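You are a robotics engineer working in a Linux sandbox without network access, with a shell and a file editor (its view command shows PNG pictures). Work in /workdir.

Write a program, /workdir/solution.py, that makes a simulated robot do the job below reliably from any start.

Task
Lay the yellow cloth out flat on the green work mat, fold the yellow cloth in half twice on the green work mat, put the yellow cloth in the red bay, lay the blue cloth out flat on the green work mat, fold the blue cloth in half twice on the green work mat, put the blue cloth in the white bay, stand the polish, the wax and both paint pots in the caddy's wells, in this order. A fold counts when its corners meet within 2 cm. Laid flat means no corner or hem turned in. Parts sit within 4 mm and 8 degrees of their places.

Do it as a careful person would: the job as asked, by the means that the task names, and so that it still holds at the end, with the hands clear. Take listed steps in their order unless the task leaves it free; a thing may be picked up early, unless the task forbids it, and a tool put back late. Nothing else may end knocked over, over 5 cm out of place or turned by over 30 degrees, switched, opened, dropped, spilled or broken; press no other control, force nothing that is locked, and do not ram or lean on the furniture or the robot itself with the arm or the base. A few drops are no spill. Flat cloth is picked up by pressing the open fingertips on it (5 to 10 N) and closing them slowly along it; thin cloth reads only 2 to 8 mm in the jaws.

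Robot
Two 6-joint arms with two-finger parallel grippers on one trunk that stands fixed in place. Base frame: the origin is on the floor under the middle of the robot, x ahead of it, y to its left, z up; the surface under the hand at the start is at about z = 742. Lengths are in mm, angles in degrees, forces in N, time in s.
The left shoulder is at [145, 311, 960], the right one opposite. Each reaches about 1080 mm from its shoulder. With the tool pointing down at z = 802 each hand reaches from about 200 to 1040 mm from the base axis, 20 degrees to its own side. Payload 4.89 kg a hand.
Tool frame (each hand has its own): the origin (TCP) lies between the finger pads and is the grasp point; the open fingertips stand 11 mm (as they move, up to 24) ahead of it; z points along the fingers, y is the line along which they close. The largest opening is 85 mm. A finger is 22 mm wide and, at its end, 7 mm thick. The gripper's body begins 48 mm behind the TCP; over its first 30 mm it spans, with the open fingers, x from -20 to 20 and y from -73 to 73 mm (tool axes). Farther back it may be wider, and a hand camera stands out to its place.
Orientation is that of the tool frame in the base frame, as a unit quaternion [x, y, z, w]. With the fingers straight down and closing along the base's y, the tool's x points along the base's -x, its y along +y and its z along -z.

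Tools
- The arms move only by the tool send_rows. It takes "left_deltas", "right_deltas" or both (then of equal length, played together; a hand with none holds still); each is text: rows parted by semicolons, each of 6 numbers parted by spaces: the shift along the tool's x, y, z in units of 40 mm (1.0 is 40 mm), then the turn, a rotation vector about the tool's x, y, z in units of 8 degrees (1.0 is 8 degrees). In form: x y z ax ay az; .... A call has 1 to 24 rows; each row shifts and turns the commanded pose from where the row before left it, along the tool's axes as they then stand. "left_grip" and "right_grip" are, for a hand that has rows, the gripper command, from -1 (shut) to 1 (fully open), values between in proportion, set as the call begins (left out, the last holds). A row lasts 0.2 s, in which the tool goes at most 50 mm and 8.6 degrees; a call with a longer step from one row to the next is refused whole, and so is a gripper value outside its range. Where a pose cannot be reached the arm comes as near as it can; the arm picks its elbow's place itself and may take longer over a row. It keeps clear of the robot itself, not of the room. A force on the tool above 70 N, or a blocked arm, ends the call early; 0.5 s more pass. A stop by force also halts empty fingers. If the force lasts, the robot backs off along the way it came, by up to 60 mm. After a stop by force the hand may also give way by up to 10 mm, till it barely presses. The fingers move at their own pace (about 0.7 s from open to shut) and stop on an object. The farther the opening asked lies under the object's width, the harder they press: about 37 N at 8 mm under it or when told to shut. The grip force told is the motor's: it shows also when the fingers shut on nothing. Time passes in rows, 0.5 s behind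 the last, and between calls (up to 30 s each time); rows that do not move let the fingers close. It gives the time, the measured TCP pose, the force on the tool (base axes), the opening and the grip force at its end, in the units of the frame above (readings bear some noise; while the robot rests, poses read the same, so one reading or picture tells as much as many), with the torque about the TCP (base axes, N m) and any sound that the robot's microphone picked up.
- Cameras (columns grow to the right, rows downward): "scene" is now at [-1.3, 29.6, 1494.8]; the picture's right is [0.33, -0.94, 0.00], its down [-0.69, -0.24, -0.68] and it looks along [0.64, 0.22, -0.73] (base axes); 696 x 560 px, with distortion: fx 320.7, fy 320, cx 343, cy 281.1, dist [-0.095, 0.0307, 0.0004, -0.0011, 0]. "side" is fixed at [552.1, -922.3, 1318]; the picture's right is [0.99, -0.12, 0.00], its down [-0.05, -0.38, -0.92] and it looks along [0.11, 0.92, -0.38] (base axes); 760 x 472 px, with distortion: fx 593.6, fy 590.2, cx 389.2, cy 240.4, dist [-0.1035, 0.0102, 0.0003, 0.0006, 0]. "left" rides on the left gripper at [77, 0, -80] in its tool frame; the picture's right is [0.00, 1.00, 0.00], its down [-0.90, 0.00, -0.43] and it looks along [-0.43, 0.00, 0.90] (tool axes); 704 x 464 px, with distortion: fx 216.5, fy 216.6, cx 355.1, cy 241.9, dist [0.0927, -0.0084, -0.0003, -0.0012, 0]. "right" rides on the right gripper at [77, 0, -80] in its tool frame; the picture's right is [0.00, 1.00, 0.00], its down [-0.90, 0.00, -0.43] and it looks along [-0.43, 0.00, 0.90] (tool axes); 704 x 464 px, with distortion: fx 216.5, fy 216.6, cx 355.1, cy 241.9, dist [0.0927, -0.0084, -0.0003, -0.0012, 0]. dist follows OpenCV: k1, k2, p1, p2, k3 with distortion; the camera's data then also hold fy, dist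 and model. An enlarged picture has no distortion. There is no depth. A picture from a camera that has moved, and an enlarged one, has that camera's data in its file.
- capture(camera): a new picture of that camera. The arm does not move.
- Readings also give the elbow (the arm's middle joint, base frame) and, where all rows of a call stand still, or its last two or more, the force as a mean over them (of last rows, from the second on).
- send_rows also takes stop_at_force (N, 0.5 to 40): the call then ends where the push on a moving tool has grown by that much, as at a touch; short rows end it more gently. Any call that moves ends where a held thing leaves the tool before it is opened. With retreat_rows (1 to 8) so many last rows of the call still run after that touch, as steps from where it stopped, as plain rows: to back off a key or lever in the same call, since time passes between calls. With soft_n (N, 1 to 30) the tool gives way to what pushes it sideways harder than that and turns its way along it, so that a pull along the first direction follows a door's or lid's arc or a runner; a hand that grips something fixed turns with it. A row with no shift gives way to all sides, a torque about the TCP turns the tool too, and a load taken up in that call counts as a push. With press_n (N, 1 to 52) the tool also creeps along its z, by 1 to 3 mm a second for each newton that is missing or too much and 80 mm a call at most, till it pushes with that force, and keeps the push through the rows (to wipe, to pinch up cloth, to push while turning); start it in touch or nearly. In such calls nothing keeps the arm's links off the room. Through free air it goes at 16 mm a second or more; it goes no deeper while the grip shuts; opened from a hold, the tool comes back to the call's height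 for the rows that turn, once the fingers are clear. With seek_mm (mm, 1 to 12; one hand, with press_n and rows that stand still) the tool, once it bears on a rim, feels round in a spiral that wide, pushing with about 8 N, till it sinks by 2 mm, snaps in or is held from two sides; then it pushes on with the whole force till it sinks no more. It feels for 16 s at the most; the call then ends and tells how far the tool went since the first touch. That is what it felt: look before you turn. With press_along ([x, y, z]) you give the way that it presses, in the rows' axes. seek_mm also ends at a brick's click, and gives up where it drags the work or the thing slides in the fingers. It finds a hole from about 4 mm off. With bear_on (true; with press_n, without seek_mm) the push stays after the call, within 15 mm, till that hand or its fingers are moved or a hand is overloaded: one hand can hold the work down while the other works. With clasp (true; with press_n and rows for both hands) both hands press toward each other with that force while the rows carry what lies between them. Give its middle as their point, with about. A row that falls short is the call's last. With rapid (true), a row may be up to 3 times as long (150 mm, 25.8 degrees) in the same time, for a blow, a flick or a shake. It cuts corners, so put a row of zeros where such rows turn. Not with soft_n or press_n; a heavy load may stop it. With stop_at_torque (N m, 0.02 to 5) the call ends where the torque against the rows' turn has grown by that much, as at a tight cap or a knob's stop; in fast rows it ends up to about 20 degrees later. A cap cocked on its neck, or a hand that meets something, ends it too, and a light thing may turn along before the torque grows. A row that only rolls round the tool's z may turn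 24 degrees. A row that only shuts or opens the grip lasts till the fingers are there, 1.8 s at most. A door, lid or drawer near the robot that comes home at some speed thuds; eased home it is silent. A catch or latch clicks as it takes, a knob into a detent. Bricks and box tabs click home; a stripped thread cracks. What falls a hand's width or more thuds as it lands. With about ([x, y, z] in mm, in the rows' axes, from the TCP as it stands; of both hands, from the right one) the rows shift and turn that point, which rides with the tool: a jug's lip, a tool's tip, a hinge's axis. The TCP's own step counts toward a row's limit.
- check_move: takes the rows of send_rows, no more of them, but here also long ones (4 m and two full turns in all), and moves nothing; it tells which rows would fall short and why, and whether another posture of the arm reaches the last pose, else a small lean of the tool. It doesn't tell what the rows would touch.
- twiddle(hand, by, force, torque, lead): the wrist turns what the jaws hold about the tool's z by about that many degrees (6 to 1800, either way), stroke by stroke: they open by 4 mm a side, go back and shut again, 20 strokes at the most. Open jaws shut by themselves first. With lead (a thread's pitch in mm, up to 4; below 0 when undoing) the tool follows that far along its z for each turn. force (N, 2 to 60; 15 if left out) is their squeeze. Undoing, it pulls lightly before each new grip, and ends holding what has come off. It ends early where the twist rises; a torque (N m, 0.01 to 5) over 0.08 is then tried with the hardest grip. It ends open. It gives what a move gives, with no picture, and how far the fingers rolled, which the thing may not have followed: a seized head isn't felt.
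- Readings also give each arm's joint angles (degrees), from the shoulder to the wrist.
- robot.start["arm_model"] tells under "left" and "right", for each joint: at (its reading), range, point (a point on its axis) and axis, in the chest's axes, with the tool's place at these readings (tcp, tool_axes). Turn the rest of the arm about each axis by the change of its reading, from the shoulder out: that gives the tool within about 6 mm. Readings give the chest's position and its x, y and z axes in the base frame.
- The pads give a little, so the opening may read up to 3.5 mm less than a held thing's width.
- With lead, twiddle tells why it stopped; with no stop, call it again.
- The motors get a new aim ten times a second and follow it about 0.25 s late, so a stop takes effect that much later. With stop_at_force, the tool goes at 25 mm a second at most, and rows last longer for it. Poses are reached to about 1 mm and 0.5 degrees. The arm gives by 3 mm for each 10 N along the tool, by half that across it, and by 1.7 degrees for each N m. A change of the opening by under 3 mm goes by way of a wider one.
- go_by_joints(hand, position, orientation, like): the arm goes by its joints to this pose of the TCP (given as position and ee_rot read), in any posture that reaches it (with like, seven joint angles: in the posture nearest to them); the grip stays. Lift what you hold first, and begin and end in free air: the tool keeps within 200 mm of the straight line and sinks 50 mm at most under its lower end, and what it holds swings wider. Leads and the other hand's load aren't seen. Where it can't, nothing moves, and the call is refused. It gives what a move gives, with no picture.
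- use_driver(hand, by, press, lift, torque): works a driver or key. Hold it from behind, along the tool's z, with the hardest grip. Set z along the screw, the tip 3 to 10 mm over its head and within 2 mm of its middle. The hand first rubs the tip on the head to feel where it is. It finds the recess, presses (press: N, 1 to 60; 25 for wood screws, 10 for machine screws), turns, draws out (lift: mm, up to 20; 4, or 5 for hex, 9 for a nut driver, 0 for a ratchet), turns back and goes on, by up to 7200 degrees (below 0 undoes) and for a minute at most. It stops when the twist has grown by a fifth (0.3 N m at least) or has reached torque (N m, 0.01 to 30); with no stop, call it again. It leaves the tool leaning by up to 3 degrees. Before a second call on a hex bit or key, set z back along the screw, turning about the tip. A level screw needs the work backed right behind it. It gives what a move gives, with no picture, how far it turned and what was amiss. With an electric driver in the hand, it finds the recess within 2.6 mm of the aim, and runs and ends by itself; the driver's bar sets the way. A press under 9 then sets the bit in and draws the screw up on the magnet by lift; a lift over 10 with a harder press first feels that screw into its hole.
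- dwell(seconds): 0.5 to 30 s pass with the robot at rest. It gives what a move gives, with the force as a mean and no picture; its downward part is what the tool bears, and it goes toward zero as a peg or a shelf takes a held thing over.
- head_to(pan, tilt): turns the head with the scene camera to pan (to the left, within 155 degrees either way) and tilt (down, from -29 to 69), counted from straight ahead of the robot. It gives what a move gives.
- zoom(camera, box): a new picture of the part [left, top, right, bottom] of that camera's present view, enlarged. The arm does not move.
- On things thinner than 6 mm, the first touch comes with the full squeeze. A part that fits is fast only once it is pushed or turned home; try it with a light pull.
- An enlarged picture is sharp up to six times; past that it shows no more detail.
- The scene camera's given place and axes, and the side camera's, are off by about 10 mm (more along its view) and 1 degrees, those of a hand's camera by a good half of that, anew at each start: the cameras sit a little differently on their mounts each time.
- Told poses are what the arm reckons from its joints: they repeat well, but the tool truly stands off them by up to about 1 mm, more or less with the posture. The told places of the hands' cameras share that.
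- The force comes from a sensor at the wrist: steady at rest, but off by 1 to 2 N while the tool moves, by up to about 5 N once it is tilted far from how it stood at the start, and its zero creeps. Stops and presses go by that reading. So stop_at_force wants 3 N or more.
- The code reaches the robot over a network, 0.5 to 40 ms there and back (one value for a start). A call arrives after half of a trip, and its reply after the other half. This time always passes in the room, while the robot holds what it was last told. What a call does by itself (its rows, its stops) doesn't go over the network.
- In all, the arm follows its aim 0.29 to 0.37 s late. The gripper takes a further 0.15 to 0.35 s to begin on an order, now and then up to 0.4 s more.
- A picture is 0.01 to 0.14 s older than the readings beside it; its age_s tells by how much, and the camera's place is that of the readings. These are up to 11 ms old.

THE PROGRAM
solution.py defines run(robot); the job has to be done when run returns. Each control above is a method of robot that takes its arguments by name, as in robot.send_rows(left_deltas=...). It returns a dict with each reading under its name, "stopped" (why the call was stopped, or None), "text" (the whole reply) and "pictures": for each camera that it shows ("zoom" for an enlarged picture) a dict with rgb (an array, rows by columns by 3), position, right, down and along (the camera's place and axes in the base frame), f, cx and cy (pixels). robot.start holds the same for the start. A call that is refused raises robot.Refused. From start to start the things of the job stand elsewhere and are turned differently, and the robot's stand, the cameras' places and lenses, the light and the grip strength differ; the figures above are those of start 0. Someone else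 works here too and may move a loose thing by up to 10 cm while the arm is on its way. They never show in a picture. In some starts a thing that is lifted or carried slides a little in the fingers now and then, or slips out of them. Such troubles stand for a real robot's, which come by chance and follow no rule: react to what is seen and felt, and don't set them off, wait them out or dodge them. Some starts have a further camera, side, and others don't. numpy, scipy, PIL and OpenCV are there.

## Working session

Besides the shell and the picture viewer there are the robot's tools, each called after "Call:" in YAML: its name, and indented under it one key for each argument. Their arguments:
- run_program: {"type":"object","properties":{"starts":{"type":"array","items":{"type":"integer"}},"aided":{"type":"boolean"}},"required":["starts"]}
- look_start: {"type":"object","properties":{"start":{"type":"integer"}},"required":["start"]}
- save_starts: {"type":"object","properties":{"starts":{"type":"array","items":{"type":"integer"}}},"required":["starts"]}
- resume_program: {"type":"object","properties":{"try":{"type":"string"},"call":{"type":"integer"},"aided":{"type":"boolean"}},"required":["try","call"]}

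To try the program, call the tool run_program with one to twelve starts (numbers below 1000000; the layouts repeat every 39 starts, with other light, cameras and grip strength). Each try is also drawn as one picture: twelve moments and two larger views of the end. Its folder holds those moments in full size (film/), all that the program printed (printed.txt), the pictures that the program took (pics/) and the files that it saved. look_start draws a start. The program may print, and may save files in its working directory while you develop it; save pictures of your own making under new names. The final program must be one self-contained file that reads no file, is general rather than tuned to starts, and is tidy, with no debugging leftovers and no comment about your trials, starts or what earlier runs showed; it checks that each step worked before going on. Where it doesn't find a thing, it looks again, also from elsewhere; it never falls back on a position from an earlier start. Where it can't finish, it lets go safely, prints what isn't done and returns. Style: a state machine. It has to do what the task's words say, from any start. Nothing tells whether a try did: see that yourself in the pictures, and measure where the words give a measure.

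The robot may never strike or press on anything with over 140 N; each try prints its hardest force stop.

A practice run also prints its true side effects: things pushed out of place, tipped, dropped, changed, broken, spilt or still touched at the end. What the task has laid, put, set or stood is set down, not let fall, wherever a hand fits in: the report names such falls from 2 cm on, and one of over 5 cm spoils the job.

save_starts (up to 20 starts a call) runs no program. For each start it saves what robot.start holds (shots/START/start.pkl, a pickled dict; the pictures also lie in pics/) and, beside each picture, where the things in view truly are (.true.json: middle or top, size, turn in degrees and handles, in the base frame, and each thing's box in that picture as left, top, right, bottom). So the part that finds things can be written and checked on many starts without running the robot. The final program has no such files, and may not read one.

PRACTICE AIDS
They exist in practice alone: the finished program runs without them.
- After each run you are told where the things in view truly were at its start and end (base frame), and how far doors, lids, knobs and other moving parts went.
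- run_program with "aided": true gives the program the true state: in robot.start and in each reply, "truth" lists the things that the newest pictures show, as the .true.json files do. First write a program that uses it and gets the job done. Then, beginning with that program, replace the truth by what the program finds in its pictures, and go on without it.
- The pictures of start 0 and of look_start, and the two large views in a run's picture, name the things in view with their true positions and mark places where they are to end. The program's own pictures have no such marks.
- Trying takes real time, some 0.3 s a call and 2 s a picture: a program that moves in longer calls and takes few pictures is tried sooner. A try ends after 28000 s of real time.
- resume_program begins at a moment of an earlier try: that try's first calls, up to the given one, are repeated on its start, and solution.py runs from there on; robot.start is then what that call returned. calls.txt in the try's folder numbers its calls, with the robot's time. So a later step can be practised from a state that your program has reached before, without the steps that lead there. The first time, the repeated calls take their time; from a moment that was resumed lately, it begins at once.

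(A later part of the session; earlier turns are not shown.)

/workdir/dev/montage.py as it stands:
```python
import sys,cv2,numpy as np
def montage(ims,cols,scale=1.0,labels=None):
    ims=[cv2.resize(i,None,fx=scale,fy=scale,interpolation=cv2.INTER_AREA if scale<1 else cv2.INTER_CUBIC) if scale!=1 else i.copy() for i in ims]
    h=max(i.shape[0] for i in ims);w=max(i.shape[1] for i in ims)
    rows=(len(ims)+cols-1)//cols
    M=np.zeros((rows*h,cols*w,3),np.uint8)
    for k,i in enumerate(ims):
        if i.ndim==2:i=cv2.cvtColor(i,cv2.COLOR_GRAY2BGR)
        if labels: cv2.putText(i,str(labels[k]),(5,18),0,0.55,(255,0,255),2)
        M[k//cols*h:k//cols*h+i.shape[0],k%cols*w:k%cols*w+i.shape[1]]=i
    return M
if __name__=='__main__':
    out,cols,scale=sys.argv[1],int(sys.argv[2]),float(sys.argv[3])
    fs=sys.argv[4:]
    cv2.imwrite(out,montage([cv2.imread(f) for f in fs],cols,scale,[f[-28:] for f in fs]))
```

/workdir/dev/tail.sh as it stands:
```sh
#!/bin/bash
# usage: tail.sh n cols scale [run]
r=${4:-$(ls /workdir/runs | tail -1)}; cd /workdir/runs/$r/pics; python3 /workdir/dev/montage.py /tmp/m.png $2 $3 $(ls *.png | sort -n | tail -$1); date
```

Call:
run_program:
  starts: [0,2,3,5,7,8,9,12,23,30,31,37]
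  aided: true

```text
start 0: the program ran to its end; ended at 23 s after 17 calls; force stops 0; side effects: none; picture: runs/010_start0/film.png
truly, at the start (base frame, mm): yellow cloth middle [619.0, 624.0, 757.0], its own corners [[560.0, 692.0, 741.0], [588.0, 608.0, 741.0], [656.0, 532.0, 741.0], [615.0, 626.0, 762.0]], 23% lying open; green work mat top [690.0, 195.0, 742.0], turned -90.0 degrees; red bay top [589.0, 3.0, 746.0], turned -90.0 degrees; blue cloth middle [834.0, 586.0, 755.0], its own corners [[729.0, 586.0, 747.0], [820.0, 567.0, 743.0], [963.0, 546.0, 741.0], [814.0, 678.0, 742.0]], 32% lying open; white bay top [817.0, 3.0, 746.0], turned -90.0 degrees; polish bottle middle [781.0, 345.0, 786.0], turned -105.0 degrees; wax tin middle [694.0, 208.0, 760.0], turned 8.0 degrees; paint pot middle [848.0, 232.0, 762.0], turned 93.0 degrees; paint pot middle [699.0, 417.0, 762.0], turned 98.0 degrees; polishing caddy middle [703.0, 3.0, 752.0], turned -90.0 degrees; instruction sheet middle [585.0, -250.0, 750.0], its own corners [[473.0, -187.0, 750.0], [488.0, -335.0, 750.0], [697.0, -313.0, 750.0], [682.0, -165.0, 750.0]], 100% lying open
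truly, at the end (base frame, mm): yellow cloth middle [619.0, 624.0, 757.0], its own corners [[560.0, 692.0, 741.0], [588.0, 608.0, 741.0], [656.0, 532.0, 741.0], [615.0, 626.0, 762.0]], 23% lying open; green work mat top [690.0, 195.0, 742.0], turned -90.0 degrees; red bay top [589.0, 3.0, 746.0], turned -90.0 degrees; blue cloth middle [834.0, 586.0, 755.0], its own corners [[729.0, 586.0, 747.0], [820.0, 567.0, 743.0], [963.0, 546.0, 741.0], [814.0, 678.0, 742.0]], 32% lying open; white bay top [817.0, 3.0, 746.0], turned -90.0 degrees; polish bottle middle [781.0, 345.0, 786.0], turned -105.0 degrees; wax tin middle [694.0, 208.0, 760.0], turned 8.0 degrees; paint pot middle [848.0, 232.0, 762.0], turned 93.0 degrees; paint pot middle [699.0, 417.0, 762.0], turned 98.0 degrees; polishing caddy middle [703.0, 3.0, 752.0], turned -90.0 degrees; instruction sheet middle [585.0, -250.0, 750.0], its own corners [[473.0, -187.0, 750.0], [488.0, -335.0, 750.0], [697.0, -313.0, 750.0], [682.0, -165.0, 750.0]], 100% lying open; parts scale tare button middle [779.0, -405.0, 769.0], slid to -0.0 (shut 0.0, open 2.0)
truly, parts that move: parts scale tare button slides from 0 (shut) to 2 (open) mm: -0 at the start, -0 to -0 on the way, -0 at the end
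[-0.2  0.9 -0.3  0.3 -0.2  0. ] True (np.float64(-4.450812537014329), 672.0965098860303) [4.4, 23.7, 0.0, 69.5, 93.1, 90.1, -70.3]
[ 0.3 -0.2 -0.4 -0.3 -0.   0. ] True (np.float64(-0.08813330962902377), 661.9302243966314) [0.1, 22.1, 0.0, 71.8, 93.8, 90.0, 74.8]
[-0.2 -0.4  0.   0.   0.1  0. ] True (np.float64(3.75999980632346), 696.441447531848) [-3.7, 37.1, 0.0, 63.3, 100.5, 90.0, -3.8]

start 2: the program ran to its end; ended at 23 s after 17 calls; force stops 0; side effects: none; picture: runs/010_start2/film.png
truly, at the start (base frame, mm): yellow cloth middle [447.0, 556.0, 754.0], its own corners [[368.0, 596.0, 741.0], [431.0, 541.0, 741.0], [522.0, 482.0, 741.0], [539.0, 631.0, 742.0]], 30% lying open; green work mat top [540.0, 145.0, 742.0], turned -90.0 degrees; red bay top [439.0, -47.0, 746.0], turned -90.0 degrees; blue cloth middle [707.0, 547.0, 755.0], its own corners [[618.0, 558.0, 743.0], [689.0, 502.0, 741.0], [758.0, 602.0, 753.0], [683.0, 623.0, 741.0]], 29% lying open; white bay top [667.0, -47.0, 746.0], turned -90.0 degrees; polish bottle middle [520.0, 132.0, 786.0], turned 3.0 degrees; wax tin middle [600.0, 162.0, 760.0], turned -168.0 degrees; paint pot middle [644.0, 379.0, 762.0], turned -17.0 degrees; paint pot middle [744.0, 216.0, 762.0], turned -172.0 degrees; polishing caddy middle [553.0, -47.0, 752.0], turned -90.0 degrees; instruction sheet middle [435.0, -300.0, 750.0], its own corners [[323.0, -237.0, 750.0], [338.0, -385.0, 750.0], [547.0, -363.0, 750.0], [532.0, -215.0, 750.0]], 100% lying open
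truly, at the end (base frame, mm): yellow cloth middle [447.0, 556.0, 754.0], its own corners [[368.0, 596.0, 741.0], [431.0, 541.0, 741.0], [522.0, 482.0, 741.0], [539.0, 631.0, 742.0]], 30% lying open; green work mat top [540.0, 145.0, 742.0], turned -90.0 degrees; red bay top [439.0, -47.0, 746.0], turned -90.0 degrees; blue cloth middle [707.0, 547.0, 755.0], its own corners [[618.0, 558.0, 743.0], [689.0, 502.0, 741.0], [758.0, 602.0, 753.0], [683.0, 623.0, 741.0]], 29% lying open; white bay top [667.0, -47.0, 746.0], turned -90.0 degrees; polish bottle middle [520.0, 132.0, 786.0], turned 3.0 degrees; wax tin middle [600.0, 162.0, 760.0], turned -168.0 degrees; paint pot middle [644.0, 379.0, 762.0], turned -17.0 degrees; paint pot middle [744.0, 216.0, 762.0], turned -172.0 degrees; instruction sheet middle [435.0, -300.0, 750.0], its own corners [[323.0, -237.0, 750.0], [338.0, -385.0, 750.0], [547.0, -363.0, 750.0], [532.0, -215.0, 750.0]], 100% lying open; parts scale tare button middle [629.0, -455.0, 769.0], slid to -0.0 (shut 0.0, open 2.0); parts scale middle [715.0, -400.0, 759.0], turned -90.0 degrees; art brush middle [700.0, -542.0, 755.0], turned -1.0 degrees; 3 mm silver hex key middle [662.0, -641.0, 751.0], turned -10.0 degrees; art brush middle [715.0, -570.0, 755.0], turned 2.0 degrees; small screwdriver middle [685.0, -686.0, 758.0], turned 7.0 degrees
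truly, parts that move: parts scale tare button slides from 0 (shut) to 2 (open) mm: -0 at the start, -0 to -0 on the way, -0 at the end
[-1.  -0.   0.5 -0.1 -0.  -0.2] True (np.float64(-11.1366475264312), 570.5243530575972) [11.1, 6.4, 0.0, 91.4, 97.7, 89.9, -64.0]
[ 0.6 -0.6  0.1  0.   0.1 -0.2] True (np.float64(-5.747240234694768), 555.4191936284761) [5.9, 3.7, 0.0, 94.5, 98.5, 90.1, 80.9]
[-0.2  0.2 -0.1  0.2  0.2  0.2] True (np.float64(-0.09547511180772972), 567.4928854520159) [0.2, 18.1, 0.0, 92.3, 110.5, 90.2, 0.3]

start 3: the program ran to its end; ended at 23 s after 17 calls; force stops 0; side effects: none; picture: runs/010_start3/film.png
truly, at the start (base frame, mm): yellow cloth middle [577.0, 703.0, 756.0], its own corners [[480.0, 740.0, 741.0], [544.0, 689.0, 741.0], [641.0, 622.0, 741.0], [671.0, 777.0, 742.0]], 30% lying open; green work mat top [640.0, 245.0, 742.0], turned -90.0 degrees; red bay top [539.0, 53.0, 746.0], turned -90.0 degrees; blue cloth middle [812.0, 651.0, 760.0], its own corners [[738.0, 684.0, 742.0], [803.0, 614.0, 740.0], [829.0, 606.0, 799.0], [817.0, 724.0, 741.0]], 25% lying open; white bay top [767.0, 53.0, 746.0], turned -90.0 degrees; polish bottle middle [688.0, 466.0, 786.0], turned -144.0 degrees; wax tin middle [761.0, 314.0, 760.0], turned 63.0 degrees; paint pot middle [783.0, 449.0, 762.0], turned 24.0 degrees; paint pot middle [746.0, 232.0, 762.0], turned 134.0 degrees; polishing caddy middle [653.0, 53.0, 752.0], turned -90.0 degrees; instruction sheet middle [535.0, -200.0, 750.0], its own corners [[423.0, -138.0, 750.0], [438.0, -285.0, 750.0], [647.0, -263.0, 750.0], [632.0, -116.0, 750.0]], 100% lying open
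truly, at the end (base frame, mm): yellow cloth middle [577.0, 703.0, 756.0], its own corners [[480.0, 740.0, 741.0], [544.0, 689.0, 741.0], [641.0, 622.0, 741.0], [671.0, 777.0, 742.0]], 30% lying open; green work mat top [640.0, 245.0, 742.0], turned -90.0 degrees; red bay top [539.0, 53.0, 746.0], turned -90.0 degrees; blue cloth middle [812.0, 651.0, 760.0], its own corners [[738.0, 684.0, 742.0], [803.0, 614.0, 740.0], [829.0, 606.0, 799.0], [817.0, 724.0, 741.0]], 25% lying open; white bay top [767.0, 53.0, 746.0], turned -90.0 degrees; polish bottle middle [688.0, 466.0, 786.0], turned -144.0 degrees; wax tin middle [761.0, 314.0, 760.0], turned 63.0 degrees; paint pot middle [783.0, 449.0, 762.0], turned 24.0 degrees; paint pot middle [746.0, 232.0, 762.0], turned 134.0 degrees; instruction sheet middle [535.0, -200.0, 750.0], its own corners [[423.0, -138.0, 750.0], [438.0, -285.0, 750.0], [647.0, -263.0, 750.0], [632.0, -116.0, 750.0]], 100% lying open; parts scale tare button middle [729.0, -355.0, 769.0], slid to -0.0 (shut 0.0, open 2.0); polishing caddy middle [653.0, 53.0, 752.0], turned -90.0 degrees; 3 mm silver hex key middle [762.0, -541.0, 751.0], turned -10.0 degrees
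truly, parts that move: parts scale tare button slides from 0 (shut) to 2 (open) mm: -0 at the start, -0 to -0 on the way, -0 at the end
[ 0.3  0.3 -0.4  0.1 -0.2  0.3] True (np.float64(-0.09547511180772972), 621.0057769768772) [0.2, 15.0, 0.0, 81.3, 96.4, 90.3, -74.7]
[-0.  -0.3 -0.1  0.  -0.3 -0. ] True (np.float64(4.711896985108561), 613.5919087425231) [-4.8, 13.9, 0.0, 82.7, 96.5, 89.8, 70.3]
[-0.2  1.1 -0.7 -0.1 -0.3  0.2] True (np.float64(8.159818595299754), 646.1454183035266) [-8.1, 29.7, 0.0, 75.3, 104.7, 90.2, -8.2]

start 5: the program ran to its end; ended at 23 s after 17 calls; force stops 0; side effects: none; picture: runs/010_start5/film.png
truly, at the start (base frame, mm): yellow cloth middle [487.0, 678.0, 755.0], its own corners [[399.0, 704.0, 741.0], [470.0, 665.0, 741.0], [573.0, 620.0, 741.0], [559.0, 764.0, 743.0]], 29% lying open; green work mat top [540.0, 245.0, 742.0], turned -90.0 degrees; red bay top [439.0, 53.0, 746.0], turned -90.0 degrees; blue cloth middle [705.0, 671.0, 756.0], its own corners [[615.0, 686.0, 751.0], [686.0, 616.0, 741.0], [778.0, 637.0, 779.0], [690.0, 746.0, 740.0]], 28% lying open; white bay top [667.0, 53.0, 746.0], turned -90.0 degrees; polish bottle middle [698.0, 459.0, 786.0], turned -72.0 degrees; wax tin middle [534.0, 437.0, 760.0], turned 154.0 degrees; paint pot middle [733.0, 334.0, 762.0], turned -171.0 degrees; paint pot middle [728.0, 271.0, 762.0], turned 130.0 degrees; polishing caddy middle [553.0, 53.0, 752.0], turned -90.0 degrees; instruction sheet middle [435.0, -200.0, 750.0], its own corners [[323.0, -137.0, 750.0], [338.0, -285.0, 750.0], [547.0, -263.0, 750.0], [532.0, -116.0, 750.0]], 100% lying open
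truly, at the end (base frame, mm): yellow cloth middle [487.0, 678.0, 755.0], its own corners [[399.0, 704.0, 741.0], [470.0, 665.0, 741.0], [573.0, 620.0, 741.0], [559.0, 764.0, 743.0]], 29% lying open; green work mat top [540.0, 245.0, 742.0], turned -90.0 degrees; red bay top [439.0, 53.0, 746.0], turned -90.0 degrees; blue cloth middle [705.0, 671.0, 756.0], its own corners [[615.0, 686.0, 751.0], [686.0, 616.0, 741.0], [778.0, 637.0, 779.0], [690.0, 746.0, 740.0]], 28% lying open; white bay top [667.0, 53.0, 746.0], turned -90.0 degrees; polish bottle middle [698.0, 459.0, 786.0], turned -72.0 degrees; wax tin middle [534.0, 437.0, 760.0], turned 154.0 degrees; paint pot middle [733.0, 334.0, 762.0], turned -171.0 degrees; paint pot middle [728.0, 271.0, 762.0], turned 130.0 degrees; instruction sheet middle [435.0, -200.0, 750.0], its own corners [[323.0, -137.0, 750.0], [338.0, -285.0, 750.0], [547.0, -263.0, 750.0], [532.0, -116.0, 750.0]], 100% lying open; parts scale tare button middle [629.0, -355.0, 769.0], slid to -0.0 (shut 0.0, open 2.0); polishing caddy middle [553.0, 53.0, 752.0], turned -90.0 degrees; 3 mm silver hex key middle [662.0, -541.0, 751.0], turned -10.0 degrees; small screwdriver middle [685.0, -586.0, 758.0], turned 7.0 degrees; art brush middle [700.0, -442.0, 755.0], turned -1.0 degrees; parts scale middle [715.0, -300.0, 759.0], turned -90.0 degrees
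truly, parts that move: parts scale tare button slides from 0 (shut) to 2 (open) mm: -0 at the start, -0 to -0 on the way, -0 at the end
[-0.1 -0.2 -0.6  0.3 -0.3  0.2] True (np.float64(-0.11456071230320042), 543.7271507515687) [0.3, 1.7, 0.0, 96.7, 98.5, 90.3, -74.3]
[ 0.8 -0.3  0.1  0.  -0.1 -0.2] True (np.float64(5.671933236242262), 535.5956859731206) [-5.7, 0.2, 0.0, 98.2, 98.5, 89.8, 69.3]
[-0.5  0.1 -0.5 -0.2  0.  -0.2] True (np.float64(9.544143582091817), 554.9005986292684) [-9.6, 16.3, 0.0, 94.7, 110.9, 89.9, -9.8]

start 7: the program ran to its end; ended at 23 s after 17 calls; force stops 0; side effects: none; picture: runs/010_start7/film.png
truly, at the start (base frame, mm): yellow cloth middle [406.0, 541.0, 757.0], its own corners [[321.0, 556.0, 741.0], [392.0, 521.0, 741.0], [490.0, 490.0, 741.0], [453.0, 644.0, 746.0]], 28% lying open; green work mat top [490.0, 95.0, 742.0], turned -90.0 degrees; red bay top [389.0, -97.0, 746.0], turned -90.0 degrees; blue cloth middle [655.0, 469.0, 755.0], its own corners [[579.0, 499.0, 743.0], [635.0, 410.0, 741.0], [661.0, 408.0, 741.0], [671.0, 538.0, 741.0]], 26% lying open; white bay top [617.0, -97.0, 746.0], turned -90.0 degrees; polish bottle middle [636.0, 297.0, 786.0], turned -59.0 degrees; wax tin middle [720.0, 235.0, 760.0], turned -144.0 degrees; paint pot middle [545.0, 117.0, 762.0], turned -25.0 degrees; paint pot middle [468.0, 132.0, 762.0], turned 175.0 degrees; polishing caddy middle [503.0, -97.0, 752.0], turned -90.0 degrees
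truly, at the end (base frame, mm): yellow cloth middle [406.0, 541.0, 757.0], its own corners [[321.0, 556.0, 741.0], [392.0, 521.0, 741.0], [490.0, 490.0, 741.0], [453.0, 644.0, 746.0]], 28% lying open; green work mat top [490.0, 95.0, 742.0], turned -90.0 degrees; red bay top [389.0, -97.0, 746.0], turned -90.0 degrees; blue cloth middle [655.0, 469.0, 755.0], its own corners [[579.0, 499.0, 743.0], [635.0, 410.0, 741.0], [661.0, 408.0, 741.0], [671.0, 538.0, 741.0]], 26% lying open; white bay top [617.0, -97.0, 746.0], turned -90.0 degrees; polish bottle middle [636.0, 297.0, 786.0], turned -59.0 degrees; wax tin middle [720.0, 235.0, 760.0], turned -144.0 degrees; paint pot middle [545.0, 117.0, 762.0], turned -25.0 degrees; paint pot middle [468.0, 132.0, 762.0], turned 175.0 degrees; instruction sheet middle [385.0, -350.0, 750.0], its own corners [[273.0, -287.0, 750.0], [288.0, -435.0, 750.0], [497.0, -413.0, 750.0], [482.0, -265.0, 750.0]], 100% lying open; polishing caddy middle [503.0, -97.0, 752.0], turned -90.0 degrees; parts scale tare button middle [579.0, -505.0, 769.0], slid to -0.0 (shut 0.0, open 2.0); parts scale middle [665.0, -450.0, 759.0], turned -90.0 degrees; art brush middle [650.0, -592.0, 755.0], turned -1.0 degrees; art brush middle [665.0, -620.0, 755.0], turned 2.0 degrees; 3 mm silver hex key middle [612.0, -691.0, 751.0], turned -10.0 degrees
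truly, parts that move: parts scale tare button slides from 0 (shut) to 2 (open) mm: -0 at the start, -0 to -0 on the way, -0 at the end
[-0.4 -0.3  0.2 -0.  -0.  -0.2] True (np.float64(-17.777105199261886), 555.0562341251867) [17.8, 3.8, 0.0, 94.4, 98.0, 89.9, -57.2]
[-0.6  0.1  0.1  0.3 -0.2 -0.1] True (np.float64(-12.269817608171344), 535.9669526358861) [12.2, 0.1, 0.0, 98.2, 98.4, 89.8, 87.4]
[ 0.   0.1  0.4 -0.1 -0.2  0.1] True (np.float64(-5.23965132847111), 536.3522506778744) [5.3, 13.8, 0.0, 97.8, 111.3, 90.1, 5.2]

start 8: the program ran to its end; ended at 23 s after 17 calls; force stops 0; side effects: none; picture: runs/010_start8/film.png
truly, at the start (base frame, mm): yellow cloth middle [375.0, 711.0, 756.0], its own corners [[301.0, 758.0, 741.0], [370.0, 697.0, 741.0], [463.0, 663.0, 741.0], [465.0, 768.0, 743.0]], 28% lying open; green work mat top [490.0, 295.0, 742.0], turned -90.0 degrees; red bay top [389.0, 103.0, 746.0], turned -90.0 degrees; blue cloth middle [609.0, 731.0, 754.0], its own corners [[517.0, 746.0, 742.0], [575.0, 688.0, 741.0], [715.0, 671.0, 741.0], [600.0, 830.0, 741.0]], 33% lying open; white bay top [617.0, 103.0, 746.0], turned -90.0 degrees; polish bottle middle [665.0, 378.0, 786.0], turned 104.0 degrees; wax tin middle [529.0, 259.0, 760.0], turned 138.0 degrees; paint pot middle [503.0, 333.0, 762.0], turned -19.0 degrees; paint pot middle [649.0, 529.0, 762.0], turned 91.0 degrees; polishing caddy middle [503.0, 103.0, 752.0], turned -90.0 degrees; instruction sheet middle [385.0, -150.0, 750.0], its own corners [[273.0, -87.0, 750.0], [288.0, -235.0, 750.0], [497.0, -213.0, 750.0], [482.0, -66.0, 750.0]], 100% lying open
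truly, at the end (base frame, mm): yellow cloth middle [375.0, 711.0, 756.0], its own corners [[301.0, 758.0, 741.0], [370.0, 697.0, 741.0], [463.0, 663.0, 741.0], [465.0, 768.0, 743.0]], 28% lying open; green work mat top [490.0, 295.0, 742.0], turned -90.0 degrees; red bay top [389.0, 103.0, 746.0], turned -90.0 degrees; blue cloth middle [609.0, 731.0, 754.0], its own corners [[517.0, 746.0, 742.0], [575.0, 688.0, 741.0], [715.0, 671.0, 741.0], [600.0, 830.0, 741.0]], 33% lying open; white bay top [617.0, 103.0, 746.0], turned -90.0 degrees; polish bottle middle [665.0, 378.0, 786.0], turned 104.0 degrees; wax tin middle [529.0, 259.0, 760.0], turned 138.0 degrees; paint pot middle [503.0, 333.0, 762.0], turned -19.0 degrees; paint pot middle [649.0, 529.0, 762.0], turned 91.0 degrees; polishing caddy middle [503.0, 103.0, 752.0], turned -90.0 degrees; parts scale tare button middle [579.0, -305.0, 769.0], slid to -0.0 (shut 0.0, open 2.0); 3 mm silver hex key middle [612.0, -491.0, 751.0], turned -10.0 degrees; small screwdriver middle [635.0, -536.0, 758.0], turned 7.0 degrees; instruction sheet middle [385.0, -150.0, 750.0], its own corners [[273.0, -87.0, 750.0], [288.0, -235.0, 750.0], [497.0, -213.0, 750.0], [482.0, -66.0, 750.0]], 100% lying open; art brush middle [650.0, -392.0, 755.0], turned -1.0 degrees; art brush middle [665.0, -420.0, 755.0], turned 2.0 degrees
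truly, parts that move: parts scale tare button slides from 0 (shut) to 2 (open) mm: -0 at the start, -0 to -0 on the way, -0 at the end
[-0.2  0.8 -0.4  0.3 -0.3  0.2] True (np.float64(6.317384770376735), 499.60997284036904) [-6.2, -6.9, 0.0, 104.9, 98.1, 90.4, -80.9]
[-0.   0.4 -0.3 -0.2 -0.1  0.1] True (np.float64(12.822989322000058), 494.9658007089904) [-12.9, -7.7, 0.0, 105.5, 97.7, 89.9, 61.8]
[-0.1 -1.  -0.8  0.2 -0.2 -0.1] True (np.float64(15.658136555105651), 509.7700427797411) [-15.6, 9.9, 0.0, 102.8, 112.4, 89.9, -15.3]

start 9: the program ran to its end; ended at 22 s after 17 calls; force stops 0; side effects: none; picture: runs/010_start9/film.png
truly, at the start (base frame, mm): yellow cloth middle [577.0, 478.0, 757.0], its own corners [[488.0, 483.0, 753.0], [555.0, 456.0, 741.0], [635.0, 413.0, 741.0], [572.0, 491.0, 784.0]], 21% lying open; green work mat top [640.0, 45.0, 742.0], turned -90.0 degrees; red bay top [539.0, -147.0, 746.0], turned -90.0 degrees; blue cloth middle [835.0, 431.0, 754.0], its own corners [[746.0, 468.0, 741.0], [803.0, 400.0, 741.0], [932.0, 356.0, 741.0], [829.0, 525.0, 744.0]], 35% lying open; white bay top [767.0, -147.0, 746.0], turned -90.0 degrees; polish bottle middle [751.0, -18.0, 786.0], turned -68.0 degrees; wax tin middle [745.0, 46.0, 760.0], turned 97.0 degrees; paint pot middle [694.0, 103.0, 762.0], turned 69.0 degrees; paint pot middle [756.0, 197.0, 762.0], turned -164.0 degrees; polishing caddy middle [653.0, -147.0, 752.0], turned -90.0 degrees; instruction sheet middle [535.0, -400.0, 750.0], its own corners [[423.0, -338.0, 750.0], [438.0, -485.0, 750.0], [647.0, -463.0, 750.0], [632.0, -316.0, 750.0]], 100% lying open
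truly, at the end (base frame, mm): yellow cloth middle [577.0, 478.0, 757.0], its own corners [[488.0, 483.0, 753.0], [555.0, 456.0, 741.0], [635.0, 413.0, 741.0], [572.0, 491.0, 784.0]], 21% lying open; green work mat top [640.0, 45.0, 742.0], turned -90.0 degrees; red bay top [539.0, -147.0, 746.0], turned -90.0 degrees; blue cloth middle [835.0, 431.0, 754.0], its own corners [[746.0, 468.0, 741.0], [803.0, 400.0, 741.0], [932.0, 356.0, 741.0], [829.0, 525.0, 744.0]], 35% lying open; white bay top [767.0, -147.0, 746.0], turned -90.0 degrees; polish bottle middle [751.0, -18.0, 786.0], turned -68.0 degrees; wax tin middle [745.0, 46.0, 760.0], turned 97.0 degrees; paint pot middle [694.0, 103.0, 762.0], turned 69.0 degrees; paint pot middle [756.0, 197.0, 762.0], turned -164.0 degrees; instruction sheet middle [535.0, -400.0, 750.0], its own corners [[423.0, -338.0, 750.0], [438.0, -485.0, 750.0], [647.0, -463.0, 750.0], [632.0, -316.0, 750.0]], 100% lying open; polishing caddy middle [653.0, -147.0, 752.0], turned -90.0 degrees; parts scale tare button middle [729.0, -555.0, 769.0], slid to -0.0 (shut 0.0, open 2.0)
truly, parts that move: parts scale tare button slides from 0 (shut) to 2 (open) mm: -0 at the start, -0 to -0 on the way, -0 at the end
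[ 0.1  0.3  0.3 -0.   0.2  0.1] True (np.float64(-17.93146827882455), 681.8313857396627) [17.8, 25.2, 0.0, 67.2, 92.6, 89.8, -57.3]
[-0.2 -0.1  0.2  0.3 -0.   0.2] True (np.float64(-13.769459534767611), 662.2497611115133) [13.8, 22.1, 0.0, 71.6, 93.6, 90.0, 89.1]
[ 0.4  0.2  0.7 -0.2 -0.2  0.2] True (np.float64(-8.10194874816613), 681.0773953164877) [8.1, 35.0, 0.0, 66.6, 101.4, 90.1, 7.9]

start 12: the program ran to its end; ended at 23 s after 17 calls; force stops 0; side effects: none; picture: runs/010_start12/film.png
truly, at the start (base frame, mm): yellow cloth middle [425.0, 711.0, 754.0], its own corners [[379.0, 789.0, 741.0], [395.0, 702.0, 741.0], [444.0, 616.0, 741.0], [548.0, 722.0, 744.0]], 32% lying open; green work mat top [490.0, 295.0, 742.0], turned -90.0 degrees; red bay top [389.0, 103.0, 746.0], turned -90.0 degrees; blue cloth middle [694.0, 679.0, 755.0], its own corners [[597.0, 716.0, 749.0], [680.0, 655.0, 741.0], [820.0, 611.0, 741.0], [679.0, 782.0, 745.0]], 38% lying open; white bay top [617.0, 103.0, 746.0], turned -90.0 degrees; polish bottle middle [427.0, 443.0, 786.0], turned 62.0 degrees; wax tin middle [425.0, 355.0, 760.0], turned 136.0 degrees; paint pot middle [649.0, 417.0, 762.0], turned -49.0 degrees; paint pot middle [522.0, 295.0, 762.0], turned -166.0 degrees; polishing caddy middle [503.0, 103.0, 752.0], turned -90.0 degrees; instruction sheet middle [385.0, -150.0, 750.0], its own corners [[273.0, -87.0, 750.0], [288.0, -235.0, 750.0], [497.0, -213.0, 750.0], [482.0, -66.0, 750.0]], 100% lying open
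truly, at the end (base frame, mm): yellow cloth middle [425.0, 711.0, 754.0], its own corners [[379.0, 789.0, 741.0], [395.0, 702.0, 741.0], [444.0, 616.0, 741.0], [548.0, 722.0, 744.0]], 32% lying open; green work mat top [490.0, 295.0, 742.0], turned -90.0 degrees; red bay top [389.0, 103.0, 746.0], turned -90.0 degrees; blue cloth middle [694.0, 679.0, 755.0], its own corners [[597.0, 716.0, 749.0], [680.0, 655.0, 741.0], [820.0, 611.0, 741.0], [679.0, 782.0, 745.0]], 38% lying open; white bay top [617.0, 103.0, 746.0], turned -90.0 degrees; polish bottle middle [427.0, 443.0, 786.0], turned 62.0 degrees; wax tin middle [425.0, 355.0, 760.0], turned 136.0 degrees; paint pot middle [649.0, 417.0, 762.0], turned -49.0 degrees; paint pot middle [522.0, 295.0, 762.0], turned -166.0 degrees; parts scale tare button middle [579.0, -305.0, 769.0], slid to -0.0 (shut 0.0, open 2.0); 3 mm silver hex key middle [612.0, -491.0, 751.0], turned -10.0 degrees; small screwdriver middle [635.0, -536.0, 758.0], turned 7.0 degrees; instruction sheet middle [385.0, -150.0, 750.0], its own corners [[273.0, -87.0, 750.0], [288.0, -235.0, 750.0], [497.0, -213.0, 750.0], [482.0, -66.0, 750.0]], 100% lying open; art brush middle [650.0, -392.0, 755.0], turned -1.0 degrees; art brush middle [665.0, -420.0, 755.0], turned 2.0 degrees; polishing caddy middle [503.0, 103.0, 752.0], turned -90.0 degrees
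truly, parts that move: parts scale tare button slides from 0 (shut) to 2 (open) mm: -0 at the start, -0 to -0 on the way, -0 at the end
[ 0.5  0.1  0.5 -0.2 -0.2  0.1] True (np.float64(6.317384770376735), 499.60997284036904) [-6.2, -6.8, 0.0, 104.6, 97.9, 90.2, -81.4]
[ 0.1 -1.   0.6  0.2 -0.1 -0.2] True (np.float64(12.822989322000058), 494.9658007089904) [-12.8, -7.9, 0.0, 105.6, 97.8, 89.8, 62.4]
[ 0.1  0.6 -0.7 -0.1 -0.1  0.1] True (np.float64(15.658136555105651), 509.7700427797411) [-15.7, 9.9, 0.0, 102.8, 112.6, 90.1, -15.7]

start 23: the program ran to its end; ended at 23 s after 17 calls; force stops 0; side effects: none; picture: runs/010_start23/film.png
truly, at the start (base frame, mm): yellow cloth middle [424.0, 567.0, 757.0], its own corners [[348.0, 602.0, 751.0], [403.0, 550.0, 741.0], [468.0, 481.0, 741.0], [522.0, 600.0, 743.0]], 25% lying open; green work mat top [490.0, 95.0, 742.0], turned -90.0 degrees; red bay top [389.0, -97.0, 746.0], turned -90.0 degrees; blue cloth middle [660.0, 484.0, 756.0], its own corners [[550.0, 476.0, 743.0], [643.0, 480.0, 740.0], [789.0, 465.0, 741.0], [620.0, 571.0, 741.0]], 35% lying open; white bay top [617.0, -97.0, 746.0], turned -90.0 degrees; polish bottle middle [569.0, 285.0, 786.0], turned -51.0 degrees; wax tin middle [661.0, 128.0, 760.0], turned -106.0 degrees; paint pot middle [584.0, 172.0, 762.0], turned 132.0 degrees; paint pot middle [479.0, 140.0, 762.0], turned 35.0 degrees; polishing caddy middle [503.0, -97.0, 752.0], turned -90.0 degrees
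truly, at the end (base frame, mm): yellow cloth middle [424.0, 567.0, 757.0], its own corners [[348.0, 602.0, 751.0], [403.0, 550.0, 741.0], [468.0, 481.0, 741.0], [522.0, 600.0, 743.0]], 25% lying open; green work mat top [490.0, 95.0, 742.0], turned -90.0 degrees; red bay top [389.0, -97.0, 746.0], turned -90.0 degrees; blue cloth middle [660.0, 484.0, 756.0], its own corners [[550.0, 476.0, 743.0], [643.0, 480.0, 740.0], [789.0, 465.0, 741.0], [620.0, 571.0, 741.0]], 35% lying open; white bay top [617.0, -97.0, 746.0], turned -90.0 degrees; polish bottle middle [569.0, 285.0, 786.0], turned -51.0 degrees; wax tin middle [661.0, 128.0, 760.0], turned -106.0 degrees; paint pot middle [584.0, 172.0, 762.0], turned 132.0 degrees; paint pot middle [479.0, 140.0, 762.0], turned 35.0 degrees; instruction sheet middle [385.0, -350.0, 750.0], its own corners [[273.0, -287.0, 750.0], [288.0, -435.0, 750.0], [497.0, -413.0, 750.0], [482.0, -266.0, 750.0]], 100% lying open; parts scale tare button middle [579.0, -505.0, 769.0], slid to -0.0 (shut 0.0, open 2.0); polishing caddy middle [503.0, -97.0, 752.0], turned -90.0 degrees; parts scale middle [665.0, -450.0, 759.0], turned -90.0 degrees; art brush middle [650.0, -592.0, 755.0], turned -1.0 degrees; art brush middle [665.0, -620.0, 755.0], turned 2.0 degrees; 3 mm silver hex key middle [612.0, -691.0, 751.0], turned -10.0 degrees
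truly, parts that move: parts scale tare button slides from 0 (shut) to 2 (open) mm: -0 at the start, -0 to -0 on the way, -0 at the end
[-0.3  0.2  0.1 -0.2 -0.1 -0.2] True (np.float64(-17.777105199261886), 555.0562341251867) [17.8, 3.8, 0.0, 94.3, 97.9, 90.0, -57.4]
[ 0.1  0.2 -0.4  0.   0.  -0.2] True (np.float64(-12.269817608171344), 535.9669526358861) [12.3, 0.2, 0.0, 98.3, 98.6, 90.0, 87.4]
[-0.6  0.3  0.5  0.1 -0.2  0.1] True (np.float64(-5.23965132847111), 536.3522506778744) [5.2, 13.6, 0.0, 98.0, 111.4, 90.0, 5.3]

start 30: the program ran to its end; ended at 24 s after 17 calls; force stops 0; side effects: none; picture: runs/010_start30/film.png
truly, at the start (base frame, mm): yellow cloth middle [396.0, 704.0, 755.0], its own corners [[314.0, 721.0, 742.0], [382.0, 680.0, 741.0], [452.0, 642.0, 741.0], [495.0, 763.0, 742.0]], 27% lying open; green work mat top [490.0, 295.0, 742.0], turned -90.0 degrees; red bay top [389.0, 103.0, 746.0], turned -90.0 degrees; blue cloth middle [620.0, 673.0, 756.0], its own corners [[509.0, 682.0, 745.0], [607.0, 638.0, 741.0], [739.0, 621.0, 741.0], [634.0, 747.0, 741.0]], 33% lying open; white bay top [617.0, 103.0, 746.0], turned -90.0 degrees; polish bottle middle [681.0, 380.0, 786.0], turned -111.0 degrees; wax tin middle [623.0, 573.0, 760.0], turned -163.0 degrees; paint pot middle [468.0, 252.0, 762.0], turned -177.0 degrees; paint pot middle [671.0, 249.0, 762.0], turned -7.0 degrees; polishing caddy middle [503.0, 103.0, 752.0], turned -90.0 degrees; instruction sheet middle [385.0, -150.0, 750.0], its own corners [[273.0, -87.0, 750.0], [288.0, -235.0, 750.0], [497.0, -213.0, 750.0], [482.0, -65.0, 750.0]], 100% lying open; desk lamp middle [846.0, -125.0, 978.0], turned -78.0 degrees; parts scale middle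 [665.0, -250.0, 759.0], turned -90.0 degrees; parts scale tare button middle [579.0, -305.0, 769.0], slid to -0.0 (shut 0.0, open 2.0)
truly, at the end (base frame, mm): yellow cloth middle [396.0, 704.0, 755.0], its own corners [[314.0, 721.0, 742.0], [382.0, 680.0, 741.0], [452.0, 642.0, 741.0], [495.0, 763.0, 742.0]], 27% lying open; green work mat top [490.0, 295.0, 742.0], turned -90.0 degrees; red bay top [389.0, 103.0, 746.0], turned -90.0 degrees; blue cloth middle [620.0, 673.0, 756.0], its own corners [[509.0, 682.0, 745.0], [607.0, 638.0, 741.0], [739.0, 621.0, 741.0], [634.0, 747.0, 741.0]], 33% lying open; white bay top [617.0, 103.0, 746.0], turned -90.0 degrees; polish bottle middle [681.0, 380.0, 786.0], turned -111.0 degrees; wax tin middle [623.0, 573.0, 760.0], turned -163.0 degrees; paint pot middle [468.0, 252.0, 762.0], turned -177.0 degrees; paint pot middle [671.0, 249.0, 762.0], turned -7.0 degrees; polishing caddy middle [503.0, 103.0, 752.0], turned -90.0 degrees; parts scale tare button middle [579.0, -305.0, 769.0], slid to -0.0 (shut 0.0, open 2.0); 3 mm silver hex key middle [612.0, -491.0, 751.0], turned -10.0 degrees; small screwdriver middle [635.0, -536.0, 758.0], turned 7.0 degrees; instruction sheet middle [385.0, -150.0, 750.0], its own corners [[273.0, -87.0, 750.0], [288.0, -235.0, 750.0], [497.0, -213.0, 750.0], [482.0, -65.0, 750.0]], 100% lying open; art brush middle [650.0, -392.0, 755.0], turned -1.0 degrees; art brush middle [665.0, -420.0, 755.0], turned 2.0 degrees
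truly, parts that move: parts scale tare button slides from 0 (shut) to 2 (open) mm: -0 at the start, -0 to -0 on the way, -0 at the end
[-0.   0.2  0.1  0.3 -0.   0.3] True (np.float64(6.317384770376735), 499.60997284036904) [-6.3, -6.9, 0.0, 104.8, 98.1, 90.1, -81.0]
[-0.   0.   0.1 -0.1 -0.1 -0.2] True (np.float64(12.822989322000058), 494.9658007089904) [-13.0, -7.9, 0.0, 105.7, 97.9, 89.7, 61.9]
[ 0.1 -1.  -0.4  0.  -0.3  0.1] True (np.float64(15.658136555105651), 509.7700427797411) [-15.5, 9.9, 0.0, 102.6, 112.3, 90.2, -15.5]

start 31: the program ran to its end; ended at 23 s after 17 calls; force stops 0; side effects: none; picture: runs/010_start31/film.png
truly, at the start (base frame, mm): yellow cloth middle [455.0, 610.0, 753.0], its own corners [[376.0, 665.0, 741.0], [428.0, 595.0, 741.0], [525.0, 531.0, 741.0], [557.0, 676.0, 743.0]], 31% lying open; green work mat top [540.0, 195.0, 742.0], turned -90.0 degrees; red bay top [439.0, 3.0, 746.0], turned -90.0 degrees; blue cloth middle [712.0, 601.0, 752.0], its own corners [[619.0, 636.0, 748.0], [682.0, 571.0, 740.0], [836.0, 531.0, 741.0], [722.0, 676.0, 740.0]], 38% lying open; white bay top [667.0, 3.0, 746.0], turned -90.0 degrees; polish bottle middle [692.0, 444.0, 786.0], turned -170.0 degrees; wax tin middle [631.0, 344.0, 760.0], turned 101.0 degrees; paint pot middle [598.0, 436.0, 762.0], turned 145.0 degrees; paint pot middle [730.0, 493.0, 762.0], turned 2.0 degrees; polishing caddy middle [553.0, 3.0, 752.0], turned -90.0 degrees; instruction sheet middle [435.0, -250.0, 750.0], its own corners [[323.0, -187.0, 750.0], [338.0, -335.0, 750.0], [547.0, -313.0, 750.0], [532.0, -166.0, 750.0]], 100% lying open
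truly, at the end (base frame, mm): yellow cloth middle [455.0, 610.0, 753.0], its own corners [[376.0, 665.0, 741.0], [428.0, 595.0, 741.0], [525.0, 531.0, 741.0], [557.0, 676.0, 743.0]], 31% lying open; green work mat top [540.0, 195.0, 742.0], turned -90.0 degrees; red bay top [439.0, 3.0, 746.0], turned -90.0 degrees; blue cloth middle [712.0, 601.0, 752.0], its own corners [[619.0, 636.0, 748.0], [682.0, 571.0, 740.0], [836.0, 531.0, 741.0], [722.0, 676.0, 740.0]], 38% lying open; white bay top [667.0, 3.0, 746.0], turned -90.0 degrees; polish bottle middle [692.0, 444.0, 786.0], turned -170.0 degrees; wax tin middle [631.0, 344.0, 760.0], turned 101.0 degrees; paint pot middle [598.0, 436.0, 762.0], turned 145.0 degrees; paint pot middle [730.0, 493.0, 762.0], turned 2.0 degrees; instruction sheet middle [435.0, -250.0, 750.0], its own corners [[323.0, -187.0, 750.0], [338.0, -335.0, 750.0], [547.0, -313.0, 750.0], [532.0, -166.0, 750.0]], 100% lying open; parts scale tare button middle [629.0, -405.0, 769.0], slid to -0.0 (shut 0.0, open 2.0); parts scale middle [715.0, -350.0, 759.0], turned -90.0 degrees; 3 mm silver hex key middle [662.0, -591.0, 751.0], turned -10.0 degrees; art brush middle [700.0, -492.0, 755.0], turned -1.0 degrees; small screwdriver middle [685.0, -636.0, 758.0], turned 7.0 degrees; art brush middle [715.0, -520.0, 755.0], turned 2.0 degrees
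truly, parts that move: parts scale tare button slides from 0 (shut) to 2 (open) mm: -0 at the start, -0 to -0 on the way, -0 at the end
[-0.5 -0.2  0.  -0.   0.1 -0.2] True (np.float64(-5.747240234694768), 555.4191936284761) [5.6, 3.8, 0.0, 94.4, 98.1, 89.7, -69.3]
[-0.9  1.2 -0.1  0.2  0.3  0. ] True (np.float64(-0.11456071230320042), 543.7271507515687) [0.1, 1.5, 0.0, 96.8, 98.4, 90.3, 75.3]
[ 0.4 -1.   1.3 -0.   0.3  0.1] True (np.float64(4.711896985108561), 559.370208783318) [-4.6, 16.9, 0.0, 93.7, 110.9, 90.1, -4.6]

start 37: the program ran to its end; ended at 25 s after 17 calls; force stops 0; side effects: none; picture: runs/010_start37/film.png
truly, at the start (base frame, mm): yellow cloth middle [639.0, 594.0, 757.0], its own corners [[575.0, 661.0, 747.0], [609.0, 599.0, 741.0], [660.0, 501.0, 741.0], [755.0, 628.0, 743.0]], 28% lying open; green work mat top [740.0, 145.0, 742.0], turned -90.0 degrees; red bay top [639.0, -47.0, 746.0], turned -90.0 degrees; blue cloth middle [923.0, 562.0, 753.0], its own corners [[826.0, 562.0, 743.0], [902.0, 516.0, 741.0], [1060.0, 533.0, 741.0], [887.0, 657.0, 742.0]], 37% lying open; white bay top [867.0, -47.0, 746.0], turned -90.0 degrees; polish bottle middle [870.0, 92.0, 786.0], turned -151.0 degrees; wax tin middle [733.0, 246.0, 760.0], turned 44.0 degrees; paint pot middle [937.0, 285.0, 762.0], turned 143.0 degrees; paint pot middle [696.0, 413.0, 762.0], turned 68.0 degrees; polishing caddy middle [753.0, -47.0, 752.0], turned -90.0 degrees; instruction sheet middle [635.0, -300.0, 750.0], its own corners [[523.0, -238.0, 750.0], [538.0, -385.0, 750.0], [747.0, -363.0, 750.0], [732.0, -216.0, 750.0]], 100% lying open
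truly, at the end (base frame, mm): yellow cloth middle [639.0, 594.0, 757.0], its own corners [[575.0, 661.0, 747.0], [609.0, 599.0, 741.0], [660.0, 501.0, 741.0], [755.0, 628.0, 743.0]], 28% lying open; green work mat top [740.0, 145.0, 742.0], turned -90.0 degrees; red bay top [639.0, -47.0, 746.0], turned -90.0 degrees; blue cloth middle [923.0, 562.0, 753.0], its own corners [[826.0, 562.0, 743.0], [902.0, 516.0, 741.0], [1060.0, 533.0, 741.0], [887.0, 657.0, 742.0]], 37% lying open; white bay top [867.0, -47.0, 746.0], turned -90.0 degrees; polish bottle middle [870.0, 92.0, 786.0], turned -151.0 degrees; wax tin middle [733.0, 246.0, 760.0], turned 44.0 degrees; paint pot middle [937.0, 285.0, 762.0], turned 143.0 degrees; paint pot middle [696.0, 413.0, 762.0], turned 68.0 degrees; instruction sheet middle [635.0, -300.0, 750.0], its own corners [[523.0, -238.0, 750.0], [538.0, -385.0, 750.0], [747.0, -363.0, 750.0], [732.0, -216.0, 750.0]], 100% lying open; polishing caddy middle [753.0, -47.0, 752.0], turned -90.0 degrees
truly, parts that move: parts scale tare button slides from 0 (shut) to 2 (open) mm: -0 at the start, -0 to -0 on the way, -0 at the end
[ 1.  -0.8  0.4 -0.  -0.2  0.1] True (np.float64(-8.10194874816613), 726.2688334295306) [8.2, 33.7, 0.0, 54.1, 87.8, 90.2, -66.9]
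[-0.1  0.2 -0.3  0.  -0.3 -0.2] True (np.float64(-4.138520380710013), 713.7141128979276) [4.0, 30.9, 0.0, 58.6, 89.7, 89.7, 79.0]
[-0.6 -0.3 -0.6 -0.  -0.3 -0.2] True (np.float64(-0.0716121909836076), 749.7061948073456) [0.0, 46.8, 0.0, 46.6, 93.0, 89.8, 0.0]
```

```bash
cd /workdir; dev/tail.sh 9 3 0.9 010_start7
```

```text
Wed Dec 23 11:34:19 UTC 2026
```

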